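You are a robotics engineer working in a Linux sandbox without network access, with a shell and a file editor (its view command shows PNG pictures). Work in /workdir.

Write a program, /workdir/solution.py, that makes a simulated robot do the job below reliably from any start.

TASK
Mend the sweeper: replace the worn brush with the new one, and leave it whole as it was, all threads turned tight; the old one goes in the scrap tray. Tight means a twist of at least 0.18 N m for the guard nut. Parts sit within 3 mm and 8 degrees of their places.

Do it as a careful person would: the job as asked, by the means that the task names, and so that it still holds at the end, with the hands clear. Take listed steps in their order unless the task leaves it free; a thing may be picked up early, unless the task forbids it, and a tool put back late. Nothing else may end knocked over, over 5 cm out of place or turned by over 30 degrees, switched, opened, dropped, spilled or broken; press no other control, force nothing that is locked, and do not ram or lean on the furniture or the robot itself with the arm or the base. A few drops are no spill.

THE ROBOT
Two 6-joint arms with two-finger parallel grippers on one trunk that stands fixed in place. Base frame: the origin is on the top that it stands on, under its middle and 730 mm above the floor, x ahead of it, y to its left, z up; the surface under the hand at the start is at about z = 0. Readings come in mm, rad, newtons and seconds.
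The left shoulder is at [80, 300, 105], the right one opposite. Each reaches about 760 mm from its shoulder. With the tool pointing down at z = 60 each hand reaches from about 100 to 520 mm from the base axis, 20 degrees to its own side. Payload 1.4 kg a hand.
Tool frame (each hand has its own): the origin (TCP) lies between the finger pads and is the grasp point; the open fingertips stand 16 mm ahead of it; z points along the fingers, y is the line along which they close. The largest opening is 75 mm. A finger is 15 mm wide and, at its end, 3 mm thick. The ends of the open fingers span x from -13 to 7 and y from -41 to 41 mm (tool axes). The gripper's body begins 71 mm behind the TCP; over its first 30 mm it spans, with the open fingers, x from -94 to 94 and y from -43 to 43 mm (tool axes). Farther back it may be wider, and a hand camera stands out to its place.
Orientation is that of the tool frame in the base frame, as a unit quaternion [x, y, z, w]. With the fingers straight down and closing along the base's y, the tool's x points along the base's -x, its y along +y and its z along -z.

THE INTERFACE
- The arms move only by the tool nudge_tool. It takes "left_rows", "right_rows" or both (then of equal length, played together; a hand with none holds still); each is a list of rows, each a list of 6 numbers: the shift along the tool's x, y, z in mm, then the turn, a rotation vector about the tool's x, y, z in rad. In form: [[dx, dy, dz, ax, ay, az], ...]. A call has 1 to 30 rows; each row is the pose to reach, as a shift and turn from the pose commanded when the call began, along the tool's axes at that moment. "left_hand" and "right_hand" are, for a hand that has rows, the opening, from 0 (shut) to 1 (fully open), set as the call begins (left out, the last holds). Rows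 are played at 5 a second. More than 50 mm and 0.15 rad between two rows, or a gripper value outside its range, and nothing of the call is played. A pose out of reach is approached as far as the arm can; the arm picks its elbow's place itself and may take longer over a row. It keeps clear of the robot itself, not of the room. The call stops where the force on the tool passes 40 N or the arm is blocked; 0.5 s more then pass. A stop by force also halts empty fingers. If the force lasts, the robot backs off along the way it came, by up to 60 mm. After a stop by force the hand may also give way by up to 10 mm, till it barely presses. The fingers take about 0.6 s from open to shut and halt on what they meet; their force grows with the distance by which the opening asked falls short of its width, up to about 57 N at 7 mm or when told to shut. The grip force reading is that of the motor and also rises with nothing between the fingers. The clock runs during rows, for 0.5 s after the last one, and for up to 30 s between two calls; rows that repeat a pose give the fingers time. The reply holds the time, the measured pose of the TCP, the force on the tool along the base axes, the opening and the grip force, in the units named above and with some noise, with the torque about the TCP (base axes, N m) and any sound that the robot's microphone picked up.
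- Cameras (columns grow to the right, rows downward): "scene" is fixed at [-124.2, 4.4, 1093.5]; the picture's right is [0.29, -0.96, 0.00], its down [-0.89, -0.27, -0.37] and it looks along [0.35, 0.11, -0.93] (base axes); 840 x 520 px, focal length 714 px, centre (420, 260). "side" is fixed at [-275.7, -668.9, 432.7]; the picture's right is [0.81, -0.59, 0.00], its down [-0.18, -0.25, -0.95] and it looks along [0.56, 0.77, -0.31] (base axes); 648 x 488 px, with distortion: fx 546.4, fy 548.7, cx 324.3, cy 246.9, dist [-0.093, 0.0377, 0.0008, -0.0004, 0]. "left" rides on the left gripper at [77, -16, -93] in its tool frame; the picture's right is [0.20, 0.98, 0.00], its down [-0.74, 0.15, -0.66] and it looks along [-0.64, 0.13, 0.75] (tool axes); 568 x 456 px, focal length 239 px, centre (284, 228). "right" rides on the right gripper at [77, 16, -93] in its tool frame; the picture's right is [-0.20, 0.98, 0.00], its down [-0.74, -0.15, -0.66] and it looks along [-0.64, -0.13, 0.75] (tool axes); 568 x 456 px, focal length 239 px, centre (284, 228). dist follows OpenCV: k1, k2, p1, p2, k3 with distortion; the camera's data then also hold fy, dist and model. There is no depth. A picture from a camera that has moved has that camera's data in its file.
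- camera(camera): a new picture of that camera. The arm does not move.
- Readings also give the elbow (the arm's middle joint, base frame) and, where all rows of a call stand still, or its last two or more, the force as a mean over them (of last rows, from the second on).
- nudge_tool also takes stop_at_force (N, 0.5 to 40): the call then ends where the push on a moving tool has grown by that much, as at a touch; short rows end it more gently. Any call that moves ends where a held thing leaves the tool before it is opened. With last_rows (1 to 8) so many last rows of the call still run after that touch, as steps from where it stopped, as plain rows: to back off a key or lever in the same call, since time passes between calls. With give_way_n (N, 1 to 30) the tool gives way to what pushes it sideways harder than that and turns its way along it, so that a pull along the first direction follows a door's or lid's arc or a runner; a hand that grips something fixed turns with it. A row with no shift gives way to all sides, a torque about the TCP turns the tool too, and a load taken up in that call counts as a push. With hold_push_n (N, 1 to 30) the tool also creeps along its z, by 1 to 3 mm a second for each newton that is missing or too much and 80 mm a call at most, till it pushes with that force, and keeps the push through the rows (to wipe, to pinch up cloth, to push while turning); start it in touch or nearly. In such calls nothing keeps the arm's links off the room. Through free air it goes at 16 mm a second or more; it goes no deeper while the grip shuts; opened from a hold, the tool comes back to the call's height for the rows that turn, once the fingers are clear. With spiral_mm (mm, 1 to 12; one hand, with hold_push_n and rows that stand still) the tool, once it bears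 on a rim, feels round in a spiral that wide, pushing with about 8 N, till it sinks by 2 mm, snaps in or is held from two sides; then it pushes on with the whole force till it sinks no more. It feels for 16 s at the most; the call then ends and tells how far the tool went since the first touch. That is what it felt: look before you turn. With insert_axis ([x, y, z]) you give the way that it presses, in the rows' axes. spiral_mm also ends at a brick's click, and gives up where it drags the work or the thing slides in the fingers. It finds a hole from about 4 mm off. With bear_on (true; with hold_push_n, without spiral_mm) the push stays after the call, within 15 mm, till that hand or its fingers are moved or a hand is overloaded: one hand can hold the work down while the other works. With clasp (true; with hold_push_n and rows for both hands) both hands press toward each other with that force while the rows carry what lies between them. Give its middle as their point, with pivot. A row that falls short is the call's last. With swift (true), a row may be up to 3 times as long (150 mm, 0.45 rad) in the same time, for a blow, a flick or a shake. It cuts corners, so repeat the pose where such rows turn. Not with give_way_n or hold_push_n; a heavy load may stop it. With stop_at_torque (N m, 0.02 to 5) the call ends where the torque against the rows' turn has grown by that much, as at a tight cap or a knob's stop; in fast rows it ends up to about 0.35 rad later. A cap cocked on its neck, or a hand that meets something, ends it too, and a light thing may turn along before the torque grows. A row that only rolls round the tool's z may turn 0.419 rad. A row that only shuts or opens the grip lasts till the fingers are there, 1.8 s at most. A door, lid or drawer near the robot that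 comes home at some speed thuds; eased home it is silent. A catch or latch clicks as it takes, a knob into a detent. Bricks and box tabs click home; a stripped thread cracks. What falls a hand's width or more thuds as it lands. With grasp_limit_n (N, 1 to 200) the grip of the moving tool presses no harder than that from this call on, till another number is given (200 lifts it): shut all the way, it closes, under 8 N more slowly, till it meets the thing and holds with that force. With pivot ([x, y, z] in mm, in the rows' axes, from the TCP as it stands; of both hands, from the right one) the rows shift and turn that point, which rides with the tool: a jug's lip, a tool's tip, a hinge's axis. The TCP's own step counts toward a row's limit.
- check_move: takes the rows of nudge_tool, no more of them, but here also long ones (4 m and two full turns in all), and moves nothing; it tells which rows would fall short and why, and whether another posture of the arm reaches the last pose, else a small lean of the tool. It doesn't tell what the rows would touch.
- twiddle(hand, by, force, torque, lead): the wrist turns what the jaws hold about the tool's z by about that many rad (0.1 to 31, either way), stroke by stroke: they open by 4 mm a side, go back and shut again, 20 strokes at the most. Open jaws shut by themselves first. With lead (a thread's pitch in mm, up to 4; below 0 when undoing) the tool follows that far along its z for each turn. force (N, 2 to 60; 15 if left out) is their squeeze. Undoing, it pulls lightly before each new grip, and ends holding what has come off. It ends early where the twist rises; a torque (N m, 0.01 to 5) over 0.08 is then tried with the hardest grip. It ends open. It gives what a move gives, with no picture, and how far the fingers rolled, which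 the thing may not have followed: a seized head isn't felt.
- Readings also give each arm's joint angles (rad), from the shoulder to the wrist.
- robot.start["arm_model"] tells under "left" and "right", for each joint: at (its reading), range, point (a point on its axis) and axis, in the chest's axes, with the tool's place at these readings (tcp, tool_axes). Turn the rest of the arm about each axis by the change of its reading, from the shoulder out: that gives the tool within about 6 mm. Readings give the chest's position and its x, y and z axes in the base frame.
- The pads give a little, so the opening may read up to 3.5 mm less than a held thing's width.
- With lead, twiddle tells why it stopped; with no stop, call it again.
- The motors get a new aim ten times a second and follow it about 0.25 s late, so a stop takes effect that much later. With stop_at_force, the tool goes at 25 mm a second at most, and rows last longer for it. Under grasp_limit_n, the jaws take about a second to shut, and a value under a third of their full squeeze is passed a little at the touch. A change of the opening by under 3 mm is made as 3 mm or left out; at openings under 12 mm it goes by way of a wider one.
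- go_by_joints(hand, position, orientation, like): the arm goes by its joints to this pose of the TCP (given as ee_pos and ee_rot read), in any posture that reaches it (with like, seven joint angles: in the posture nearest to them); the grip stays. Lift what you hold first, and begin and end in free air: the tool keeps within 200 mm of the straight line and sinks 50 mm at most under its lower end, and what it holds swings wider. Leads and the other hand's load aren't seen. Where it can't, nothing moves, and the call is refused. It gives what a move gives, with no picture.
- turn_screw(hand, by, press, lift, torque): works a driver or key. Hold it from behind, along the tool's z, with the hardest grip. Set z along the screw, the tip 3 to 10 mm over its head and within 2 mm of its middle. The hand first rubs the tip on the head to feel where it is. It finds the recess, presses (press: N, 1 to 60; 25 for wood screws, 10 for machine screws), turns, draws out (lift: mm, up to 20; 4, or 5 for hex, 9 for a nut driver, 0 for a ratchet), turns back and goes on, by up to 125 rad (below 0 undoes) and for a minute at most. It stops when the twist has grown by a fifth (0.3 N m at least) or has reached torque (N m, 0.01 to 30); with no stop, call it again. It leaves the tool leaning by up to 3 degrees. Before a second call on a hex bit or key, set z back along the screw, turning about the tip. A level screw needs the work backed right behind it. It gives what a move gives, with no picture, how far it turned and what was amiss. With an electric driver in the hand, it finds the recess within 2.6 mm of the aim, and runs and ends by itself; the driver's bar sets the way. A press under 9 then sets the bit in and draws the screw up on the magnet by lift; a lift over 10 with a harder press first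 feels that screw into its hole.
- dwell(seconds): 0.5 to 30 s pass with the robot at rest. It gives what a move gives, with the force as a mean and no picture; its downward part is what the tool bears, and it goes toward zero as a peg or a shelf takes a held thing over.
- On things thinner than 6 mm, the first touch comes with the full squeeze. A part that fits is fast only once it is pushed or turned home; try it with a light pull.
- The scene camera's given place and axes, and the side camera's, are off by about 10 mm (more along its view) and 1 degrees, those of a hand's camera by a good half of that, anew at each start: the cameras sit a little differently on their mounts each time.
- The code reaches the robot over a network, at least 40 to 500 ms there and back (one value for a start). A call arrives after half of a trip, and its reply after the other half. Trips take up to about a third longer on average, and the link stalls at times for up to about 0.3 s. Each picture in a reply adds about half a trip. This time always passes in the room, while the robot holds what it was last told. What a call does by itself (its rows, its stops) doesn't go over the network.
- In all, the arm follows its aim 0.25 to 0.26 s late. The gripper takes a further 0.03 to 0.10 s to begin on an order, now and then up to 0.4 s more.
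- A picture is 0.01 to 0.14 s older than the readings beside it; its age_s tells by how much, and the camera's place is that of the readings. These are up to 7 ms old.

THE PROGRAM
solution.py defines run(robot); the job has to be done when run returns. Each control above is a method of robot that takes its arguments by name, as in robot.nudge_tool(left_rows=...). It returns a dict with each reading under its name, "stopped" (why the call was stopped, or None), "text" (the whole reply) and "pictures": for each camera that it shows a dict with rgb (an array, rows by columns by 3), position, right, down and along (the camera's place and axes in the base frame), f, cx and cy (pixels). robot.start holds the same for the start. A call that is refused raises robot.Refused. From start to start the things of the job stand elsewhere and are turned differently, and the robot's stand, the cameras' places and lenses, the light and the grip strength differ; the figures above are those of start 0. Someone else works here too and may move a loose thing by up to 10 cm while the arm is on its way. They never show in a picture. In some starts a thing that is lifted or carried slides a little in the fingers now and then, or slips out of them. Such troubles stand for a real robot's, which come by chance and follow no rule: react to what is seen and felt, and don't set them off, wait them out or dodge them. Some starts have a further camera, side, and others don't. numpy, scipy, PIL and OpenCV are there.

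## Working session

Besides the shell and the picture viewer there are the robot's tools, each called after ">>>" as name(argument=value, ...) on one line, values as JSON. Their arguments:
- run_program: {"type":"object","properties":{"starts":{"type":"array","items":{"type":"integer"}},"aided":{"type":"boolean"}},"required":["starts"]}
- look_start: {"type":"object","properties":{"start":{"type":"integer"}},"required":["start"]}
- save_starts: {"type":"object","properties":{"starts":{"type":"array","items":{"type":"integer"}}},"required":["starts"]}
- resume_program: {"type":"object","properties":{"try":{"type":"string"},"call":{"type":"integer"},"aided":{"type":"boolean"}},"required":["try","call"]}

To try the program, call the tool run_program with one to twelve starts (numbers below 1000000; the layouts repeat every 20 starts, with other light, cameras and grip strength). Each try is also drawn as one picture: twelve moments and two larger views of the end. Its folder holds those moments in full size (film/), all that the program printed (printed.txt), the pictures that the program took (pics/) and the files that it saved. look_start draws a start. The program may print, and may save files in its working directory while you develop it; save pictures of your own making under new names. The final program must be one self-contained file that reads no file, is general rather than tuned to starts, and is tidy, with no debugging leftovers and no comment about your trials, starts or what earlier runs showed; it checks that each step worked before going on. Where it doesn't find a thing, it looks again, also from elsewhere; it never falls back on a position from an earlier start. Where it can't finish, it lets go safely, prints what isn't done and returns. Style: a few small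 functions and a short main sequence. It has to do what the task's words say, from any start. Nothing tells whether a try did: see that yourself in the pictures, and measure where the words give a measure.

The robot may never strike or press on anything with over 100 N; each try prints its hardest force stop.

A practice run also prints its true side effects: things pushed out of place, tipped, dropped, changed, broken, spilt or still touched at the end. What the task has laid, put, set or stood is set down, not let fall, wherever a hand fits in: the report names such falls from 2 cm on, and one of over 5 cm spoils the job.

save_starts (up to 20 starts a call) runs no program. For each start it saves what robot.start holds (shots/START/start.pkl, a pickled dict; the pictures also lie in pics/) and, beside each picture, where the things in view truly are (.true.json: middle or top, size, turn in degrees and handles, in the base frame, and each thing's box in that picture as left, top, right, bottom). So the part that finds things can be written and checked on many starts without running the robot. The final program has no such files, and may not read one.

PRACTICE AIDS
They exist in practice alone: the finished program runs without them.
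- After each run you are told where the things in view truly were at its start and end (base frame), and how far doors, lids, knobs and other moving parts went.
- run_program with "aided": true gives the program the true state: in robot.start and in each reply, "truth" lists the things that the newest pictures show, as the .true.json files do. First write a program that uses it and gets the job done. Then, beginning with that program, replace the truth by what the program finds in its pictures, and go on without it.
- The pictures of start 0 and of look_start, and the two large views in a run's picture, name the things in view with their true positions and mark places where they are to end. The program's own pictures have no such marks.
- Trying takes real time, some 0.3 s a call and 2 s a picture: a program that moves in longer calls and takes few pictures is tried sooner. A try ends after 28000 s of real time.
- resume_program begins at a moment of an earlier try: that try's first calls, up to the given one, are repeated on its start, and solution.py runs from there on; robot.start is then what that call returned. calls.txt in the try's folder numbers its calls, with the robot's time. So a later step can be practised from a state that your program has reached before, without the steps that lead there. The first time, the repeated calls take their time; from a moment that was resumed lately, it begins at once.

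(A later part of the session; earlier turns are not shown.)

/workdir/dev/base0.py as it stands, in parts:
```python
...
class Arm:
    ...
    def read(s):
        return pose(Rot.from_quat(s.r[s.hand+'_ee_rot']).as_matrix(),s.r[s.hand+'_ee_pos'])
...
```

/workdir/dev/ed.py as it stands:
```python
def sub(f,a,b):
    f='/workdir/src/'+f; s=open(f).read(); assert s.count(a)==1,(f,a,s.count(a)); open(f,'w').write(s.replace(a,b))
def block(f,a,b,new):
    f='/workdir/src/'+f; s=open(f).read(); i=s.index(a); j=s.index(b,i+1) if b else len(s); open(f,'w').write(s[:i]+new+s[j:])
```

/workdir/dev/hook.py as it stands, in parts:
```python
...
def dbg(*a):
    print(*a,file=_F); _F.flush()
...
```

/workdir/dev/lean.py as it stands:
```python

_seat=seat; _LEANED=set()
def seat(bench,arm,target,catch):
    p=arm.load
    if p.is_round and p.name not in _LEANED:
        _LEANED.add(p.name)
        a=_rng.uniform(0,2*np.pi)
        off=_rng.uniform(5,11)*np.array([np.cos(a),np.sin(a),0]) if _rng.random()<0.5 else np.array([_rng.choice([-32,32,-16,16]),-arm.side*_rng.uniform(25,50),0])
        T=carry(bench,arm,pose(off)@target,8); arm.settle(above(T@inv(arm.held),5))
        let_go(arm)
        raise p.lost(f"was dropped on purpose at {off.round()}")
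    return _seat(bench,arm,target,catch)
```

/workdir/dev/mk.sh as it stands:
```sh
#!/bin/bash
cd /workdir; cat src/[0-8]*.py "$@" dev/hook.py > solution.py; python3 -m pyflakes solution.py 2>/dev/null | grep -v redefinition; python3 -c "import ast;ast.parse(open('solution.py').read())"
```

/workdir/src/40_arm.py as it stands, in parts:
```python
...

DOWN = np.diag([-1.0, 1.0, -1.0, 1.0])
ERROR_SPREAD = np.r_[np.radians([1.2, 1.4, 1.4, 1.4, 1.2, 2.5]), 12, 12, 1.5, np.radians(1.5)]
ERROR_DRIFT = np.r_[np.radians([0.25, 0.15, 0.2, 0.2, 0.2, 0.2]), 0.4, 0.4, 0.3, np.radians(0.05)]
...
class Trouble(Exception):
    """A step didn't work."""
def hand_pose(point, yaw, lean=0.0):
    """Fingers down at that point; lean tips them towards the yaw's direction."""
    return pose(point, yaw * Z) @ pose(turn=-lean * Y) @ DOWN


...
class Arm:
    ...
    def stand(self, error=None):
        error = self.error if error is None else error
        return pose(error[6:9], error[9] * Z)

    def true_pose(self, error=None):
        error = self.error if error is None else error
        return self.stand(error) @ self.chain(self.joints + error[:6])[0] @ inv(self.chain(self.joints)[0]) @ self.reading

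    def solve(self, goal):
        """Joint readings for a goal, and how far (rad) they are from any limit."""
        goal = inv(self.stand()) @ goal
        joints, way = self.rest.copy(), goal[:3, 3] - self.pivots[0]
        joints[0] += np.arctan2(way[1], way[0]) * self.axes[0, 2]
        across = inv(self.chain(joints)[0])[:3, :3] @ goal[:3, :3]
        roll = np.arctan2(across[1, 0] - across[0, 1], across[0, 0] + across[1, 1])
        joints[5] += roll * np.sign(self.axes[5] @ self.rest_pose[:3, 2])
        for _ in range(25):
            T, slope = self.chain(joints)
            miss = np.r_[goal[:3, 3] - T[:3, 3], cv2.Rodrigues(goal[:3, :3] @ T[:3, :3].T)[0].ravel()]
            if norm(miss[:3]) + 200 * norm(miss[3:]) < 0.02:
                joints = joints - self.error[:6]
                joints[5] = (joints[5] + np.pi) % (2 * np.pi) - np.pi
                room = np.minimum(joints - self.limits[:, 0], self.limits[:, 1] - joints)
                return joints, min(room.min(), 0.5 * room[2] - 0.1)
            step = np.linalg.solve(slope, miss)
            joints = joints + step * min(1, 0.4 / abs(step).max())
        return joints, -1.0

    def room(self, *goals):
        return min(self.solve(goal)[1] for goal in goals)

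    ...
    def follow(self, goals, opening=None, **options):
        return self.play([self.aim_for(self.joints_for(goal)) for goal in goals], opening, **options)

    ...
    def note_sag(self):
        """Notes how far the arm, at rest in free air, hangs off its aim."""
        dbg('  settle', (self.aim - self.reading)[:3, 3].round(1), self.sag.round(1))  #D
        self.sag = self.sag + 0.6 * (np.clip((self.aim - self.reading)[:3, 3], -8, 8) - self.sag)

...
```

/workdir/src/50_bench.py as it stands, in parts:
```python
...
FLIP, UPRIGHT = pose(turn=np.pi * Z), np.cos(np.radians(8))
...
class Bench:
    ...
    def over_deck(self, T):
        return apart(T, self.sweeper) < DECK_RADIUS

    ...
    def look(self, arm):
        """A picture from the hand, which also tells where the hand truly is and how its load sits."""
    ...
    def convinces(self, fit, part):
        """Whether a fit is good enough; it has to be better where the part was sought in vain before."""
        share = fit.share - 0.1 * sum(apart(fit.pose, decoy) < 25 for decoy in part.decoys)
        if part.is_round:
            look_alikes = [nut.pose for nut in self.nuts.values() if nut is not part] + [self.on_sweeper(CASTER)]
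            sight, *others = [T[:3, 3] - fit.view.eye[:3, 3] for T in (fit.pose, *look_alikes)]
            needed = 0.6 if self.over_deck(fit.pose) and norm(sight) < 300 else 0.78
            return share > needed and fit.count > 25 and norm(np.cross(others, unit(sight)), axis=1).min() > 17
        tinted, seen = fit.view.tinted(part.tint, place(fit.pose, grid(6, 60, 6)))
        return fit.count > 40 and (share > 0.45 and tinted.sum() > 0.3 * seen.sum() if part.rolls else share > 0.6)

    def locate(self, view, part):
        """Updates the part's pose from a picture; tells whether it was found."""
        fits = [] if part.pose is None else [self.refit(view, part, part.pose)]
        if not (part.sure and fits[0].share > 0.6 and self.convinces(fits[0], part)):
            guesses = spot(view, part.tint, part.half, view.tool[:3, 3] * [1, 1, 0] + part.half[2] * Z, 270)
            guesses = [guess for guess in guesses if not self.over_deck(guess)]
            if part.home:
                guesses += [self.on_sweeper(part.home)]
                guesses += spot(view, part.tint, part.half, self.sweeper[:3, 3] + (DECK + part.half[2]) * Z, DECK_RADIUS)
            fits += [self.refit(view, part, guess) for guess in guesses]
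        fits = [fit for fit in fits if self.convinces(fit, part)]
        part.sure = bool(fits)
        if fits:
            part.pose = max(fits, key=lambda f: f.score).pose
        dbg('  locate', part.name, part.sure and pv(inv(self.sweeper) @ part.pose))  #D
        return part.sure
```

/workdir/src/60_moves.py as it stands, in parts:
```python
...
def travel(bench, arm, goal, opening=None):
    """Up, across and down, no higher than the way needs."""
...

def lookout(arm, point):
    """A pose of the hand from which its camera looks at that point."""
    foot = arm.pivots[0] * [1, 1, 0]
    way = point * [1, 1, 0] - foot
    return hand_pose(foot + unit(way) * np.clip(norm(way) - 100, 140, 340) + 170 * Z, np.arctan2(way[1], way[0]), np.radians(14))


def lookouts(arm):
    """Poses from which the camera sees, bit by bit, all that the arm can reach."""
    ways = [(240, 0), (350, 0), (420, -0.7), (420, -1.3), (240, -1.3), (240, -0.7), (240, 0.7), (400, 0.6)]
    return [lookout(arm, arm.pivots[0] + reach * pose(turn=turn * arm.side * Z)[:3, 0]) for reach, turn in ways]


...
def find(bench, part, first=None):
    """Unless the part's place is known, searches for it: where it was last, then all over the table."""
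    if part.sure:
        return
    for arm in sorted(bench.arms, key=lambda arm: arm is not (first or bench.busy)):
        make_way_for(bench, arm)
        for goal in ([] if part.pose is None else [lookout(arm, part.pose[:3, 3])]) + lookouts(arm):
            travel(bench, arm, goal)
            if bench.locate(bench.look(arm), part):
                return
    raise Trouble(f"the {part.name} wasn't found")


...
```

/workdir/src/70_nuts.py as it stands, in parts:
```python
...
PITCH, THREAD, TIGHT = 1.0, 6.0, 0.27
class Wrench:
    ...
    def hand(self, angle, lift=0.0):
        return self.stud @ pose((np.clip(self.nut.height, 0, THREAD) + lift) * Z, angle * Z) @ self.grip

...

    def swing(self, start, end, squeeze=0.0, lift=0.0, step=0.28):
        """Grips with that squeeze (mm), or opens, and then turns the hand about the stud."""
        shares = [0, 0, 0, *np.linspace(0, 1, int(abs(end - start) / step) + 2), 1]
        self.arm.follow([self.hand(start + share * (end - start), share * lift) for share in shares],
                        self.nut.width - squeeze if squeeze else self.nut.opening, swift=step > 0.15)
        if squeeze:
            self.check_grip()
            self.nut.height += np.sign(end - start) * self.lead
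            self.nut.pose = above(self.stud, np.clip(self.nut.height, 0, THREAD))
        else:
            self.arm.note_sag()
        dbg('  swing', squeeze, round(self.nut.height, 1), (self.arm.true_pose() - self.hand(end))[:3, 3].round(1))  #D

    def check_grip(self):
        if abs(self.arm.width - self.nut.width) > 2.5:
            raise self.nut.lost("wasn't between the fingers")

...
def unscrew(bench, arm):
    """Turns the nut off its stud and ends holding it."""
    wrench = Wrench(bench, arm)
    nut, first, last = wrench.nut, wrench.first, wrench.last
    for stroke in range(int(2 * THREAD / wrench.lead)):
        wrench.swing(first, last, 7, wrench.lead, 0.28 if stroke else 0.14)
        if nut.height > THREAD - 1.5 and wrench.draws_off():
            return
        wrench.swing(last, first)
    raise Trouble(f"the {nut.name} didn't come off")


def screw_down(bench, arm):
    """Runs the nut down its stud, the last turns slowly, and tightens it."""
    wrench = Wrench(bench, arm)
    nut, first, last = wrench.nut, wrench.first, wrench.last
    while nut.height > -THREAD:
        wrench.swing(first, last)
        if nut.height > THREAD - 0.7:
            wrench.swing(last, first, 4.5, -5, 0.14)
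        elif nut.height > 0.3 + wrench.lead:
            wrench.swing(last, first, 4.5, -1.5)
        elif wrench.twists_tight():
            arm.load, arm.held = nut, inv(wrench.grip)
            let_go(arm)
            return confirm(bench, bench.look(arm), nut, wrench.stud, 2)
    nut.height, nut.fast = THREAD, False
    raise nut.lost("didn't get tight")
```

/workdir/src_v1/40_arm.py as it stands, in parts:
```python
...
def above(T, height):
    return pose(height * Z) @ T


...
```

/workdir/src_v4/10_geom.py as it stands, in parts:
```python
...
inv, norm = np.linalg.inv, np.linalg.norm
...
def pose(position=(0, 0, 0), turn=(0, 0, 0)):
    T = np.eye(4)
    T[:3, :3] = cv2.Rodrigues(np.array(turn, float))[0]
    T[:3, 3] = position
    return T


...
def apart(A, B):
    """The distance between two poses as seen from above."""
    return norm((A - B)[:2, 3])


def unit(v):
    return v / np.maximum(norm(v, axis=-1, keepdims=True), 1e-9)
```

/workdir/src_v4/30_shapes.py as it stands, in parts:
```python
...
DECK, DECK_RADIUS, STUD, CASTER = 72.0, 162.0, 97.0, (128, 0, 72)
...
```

View /workdir/pics/a.png

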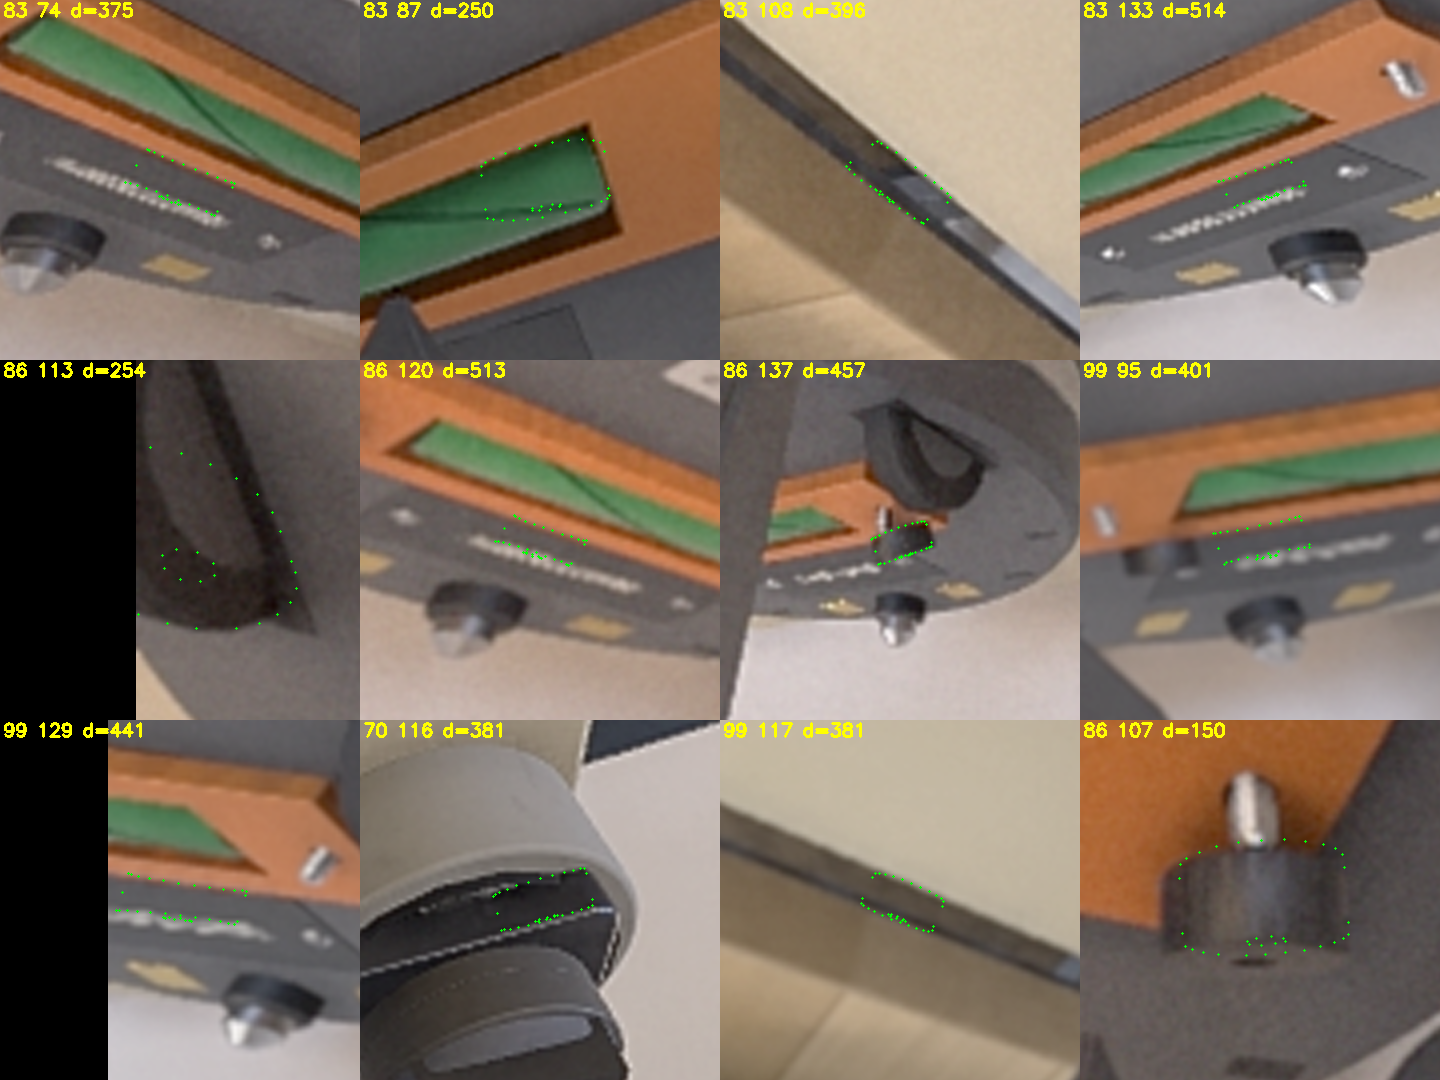

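```bash
cd /workdir && cp -r src src_v5 && cat dev/ed.py && python3 - <<'E'
exec(open('dev/ed.py').read())
sub('50_bench.py','''            needed = 0.6 if self.over_deck(fit.pose) and norm(sight) < 300 else 0.78
            return share > needed and fit.count > 25 and norm(np.cross(others, unit(sight)), axis=1).min() > 17
''','''            if self.over_deck(fit.pose) and fit.pose[2, 3] > DECK - 2 and norm(sight) < 300:
                needed = 0.45 if part.sure and part.pose[2, 2] < UPRIGHT and apart(fit.pose, part.pose) < 6 else 0.6
            else:
                needed = 0.78 if fit.pose[2, 2] > np.cos(0.3) else 1
            return share > needed and fit.count > 25 and norm(np.cross(others, unit(sight)), axis=1).min() > 17
''')
sub('50_bench.py','''        if not (part.sure and fits[0].share > 0.6 and self.convinces(fits[0], part)):
''','''        if not (part.sure and (part.is_round or fits[0].share > 0.6) and self.convinces(fits[0], part)):
''')
sub('40_arm.py','''        goal = inv(self.stand()) @ goal
        joints, way''','''        if goal[0, 3] < TRUNK:
            return self.rest, -1.0
        goal = inv(self.stand()) @ goal
        joints, way''')
sub('40_arm.py','''DOWN = np.diag([-1.0, 1.0, -1.0, 1.0])
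''','''DOWN, TRUNK = np.diag([-1.0, 1.0, -1.0, 1.0]), 60.0
''')
sub('60_moves.py','''def lookout(arm, point):
    """A pose of the hand from which its camera looks at that point."""
    foot = arm.pivots[0] * [1, 1, 0]
    way = point * [1, 1, 0] - foot
    return hand_pose(foot + unit(way) * np.clip(norm(way) - 100, 140, 340) + 170 * Z, np.arctan2(way[1], way[0]), np.radians(14))
''','''def lookout(arm, point, close=False):
    """A pose of the hand from which its camera looks at that point."""
    foot = arm.pivots[0] * [1, 1, 0]
    way = point * [1, 1, 0] - foot
    reach, height = (np.clip(norm(way), 140, 440), 145) if close else (np.clip(norm(way) - 100, 140, 340), 170)
    return hand_pose(foot + unit(way) * reach + height * Z, np.arctan2(way[1], way[0]), np.radians(14))
''')
sub('60_moves.py','''        for goal in ([] if part.pose is None else [lookout(arm, part.pose[:3, 3])]) + lookouts(arm):
            travel(bench, arm, goal)
            if bench.locate(bench.look(arm), part):
                return
''','''        near = [] if part.pose is None else [lookout(arm, part.pose[:3, 3], close) for close in (False, True)]
        for goal in [goal for goal in near if arm.room(goal) > 0] + lookouts(arm):
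            travel(bench, arm, goal, 75)
            if bench.locate(bench.look(arm), part):
                return
''')
block('70_nuts.py','    def swing(self','    def check_grip','''    def turn(self, start, end, squeeze, lift, step=0.28):
        """Grips the nut with that squeeze (mm) and turns it."""
        shares = [0, 0, 0, *np.linspace(0, 1, int(abs(end - start) / step) + 2), 1]
        self.arm.follow([self.hand(start + share * (end - start), share * lift) for share in shares],
                        self.nut.width - squeeze, swift=step > 0.15)
        self.check_grip()
        self.nut.height += np.sign(end - start) * self.lead
        self.nut.pose = above(self.stud, np.clip(self.nut.height, 0, THREAD))
        dbg('  turn', squeeze, round(self.nut.height, 1), (self.arm.true_pose() - self.hand(end))[:3, 3].round(1))  #D

    def swing_back(self, start, end):
        """Opens the hand and turns it, with the fingertips lifted off the guard."""
        way = [self.hand(angle, 4) for angle in np.linspace(start, end, int(abs(end - start) / 0.28) + 2)]
        goals = [self.hand(start)] * 3 + way + [self.hand(end)] * 2
        if self.arm.follow(goals, self.nut.width + 12, swift=True, stop_at_torque=0.4):
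            raise Trouble(f"the fingers caught beside the {self.nut.name}")
        self.arm.note_sag()
        dbg('  swing', round(self.nut.height, 1), (self.arm.true_pose() - self.hand(end))[:3, 3].round(1))  #D

''')
sub('70_nuts.py','wrench.swing(first, last, 7,','wrench.turn(first, last, 7,')
sub('70_nuts.py','wrench.swing(last, first)\n','wrench.swing_back(last, first)\n')
sub('70_nuts.py','wrench.swing(first, last)\n','wrench.swing_back(first, last)\n')
sub('70_nuts.py','wrench.swing(last, first, 4.5, -5, 0.14)','wrench.turn(last, first, 4.5, -5, 0.14)')
sub('70_nuts.py','wrench.swing(last, first, 4.5, -1.5)','wrench.turn(last, first, 4.5, -1.5)')
E
sed -n 38,70p src/70_nuts.py; grep -h "^pull" runs/015_start*/dbg.txt | awk '{print ($3>2.5?"off":"on"), $3}' | sort | uniq -c | awk '{printf "%s %s:%s  ", $2,$3,$1}'
```

```text
def sub(f,a,b):
    f='/workdir/src/'+f; s=open(f).read(); assert s.count(a)==1,(f,a,s.count(a)); open(f,'w').write(s.replace(a,b))
def block(f,a,b,new):
    f='/workdir/src/'+f; s=open(f).read(); i=s.index(a); j=s.index(b,i+1) if b else len(s); open(f,'w').write(s[:i]+new+s[j:])
        self.lead = (self.last - self.first) / (2 * np.pi) * PITCH
        dbg('strokes', np.degrees([np.arccos(-self.grip[2, 2]), self.first - middle, self.last - middle]).round())  #D
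        if self.last - self.first < 0.6:
            raise Trouble(f"the {self.arm.name} arm has no room to turn its nut")

    def turn(self, start, end, squeeze, lift, step=0.28):
        """Grips the nut with that squeeze (mm) and turns it."""
        shares = [0, 0, 0, *np.linspace(0, 1, int(abs(end - start) / step) + 2), 1]
        self.arm.follow([self.hand(start + share * (end - start), share * lift) for share in shares],
                        self.nut.width - squeeze, swift=step > 0.15)
        self.check_grip()
        self.nut.height += np.sign(end - start) * self.lead
        self.nut.pose = above(self.stud, np.clip(self.nut.height, 0, THREAD))
        dbg('  turn', squeeze, round(self.nut.height, 1), (self.arm.true_pose() - self.hand(end))[:3, 3].round(1))  #D

    def swing_back(self, start, end):
        """Opens the hand and turns it, with the fingertips lifted off the guard."""
        way = [self.hand(angle, 4) for angle in np.linspace(start, end, int(abs(end - start) / 0.28) + 2)]
        goals = [self.hand(start)] * 3 + way + [self.hand(end)] * 2
        if self.arm.follow(goals, self.nut.width + 12, swift=True, stop_at_torque=0.4):
            raise Trouble(f"the fingers caught beside the {self.nut.name}")
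        self.arm.note_sag()
        dbg('  swing', round(self.nut.height, 1), (self.arm.true_pose() - self.hand(end))[:3, 3].round(1))  #D

    def check_grip(self):
        if abs(self.arm.width - self.nut.width) > 2.5:
            raise self.nut.lost("wasn't between the fingers")

    def draws_off(self):
        """Pulls lightly, and lifts the nut off if it follows."""
        arm, before = self.arm, self.arm.reading[2, 3]
        arm.follow([self.hand(self.last, lift) for lift in (3.5, 7, 7, 7)])
        dbg('pull', round(self.nut.height, 1), round(arm.reading[2, 3] - before, 1), arm.force)  #D
off 4.6:1  off 4.7:1  off 4.8:2  off 5.0:1  off 5.2:1  off 5.5:2  off 5.7:3  off 5.8:1  off 5.9:1  off 6.0:1  off 6.1:1  off 6.2:3  off 6.4:2  off 6.5:1  off 6.6:1  off 6.7:1  off 6.9:1  on 0.0:1  on 0.1:1  on 0.2:13  on 0.3:36  on 0.4:36  on 0.5:8  on 0.6:3  
```

```bash
cd /workdir && dev/mk.sh dev/drops.py dev/lean.py
```

```text
(no output)
```

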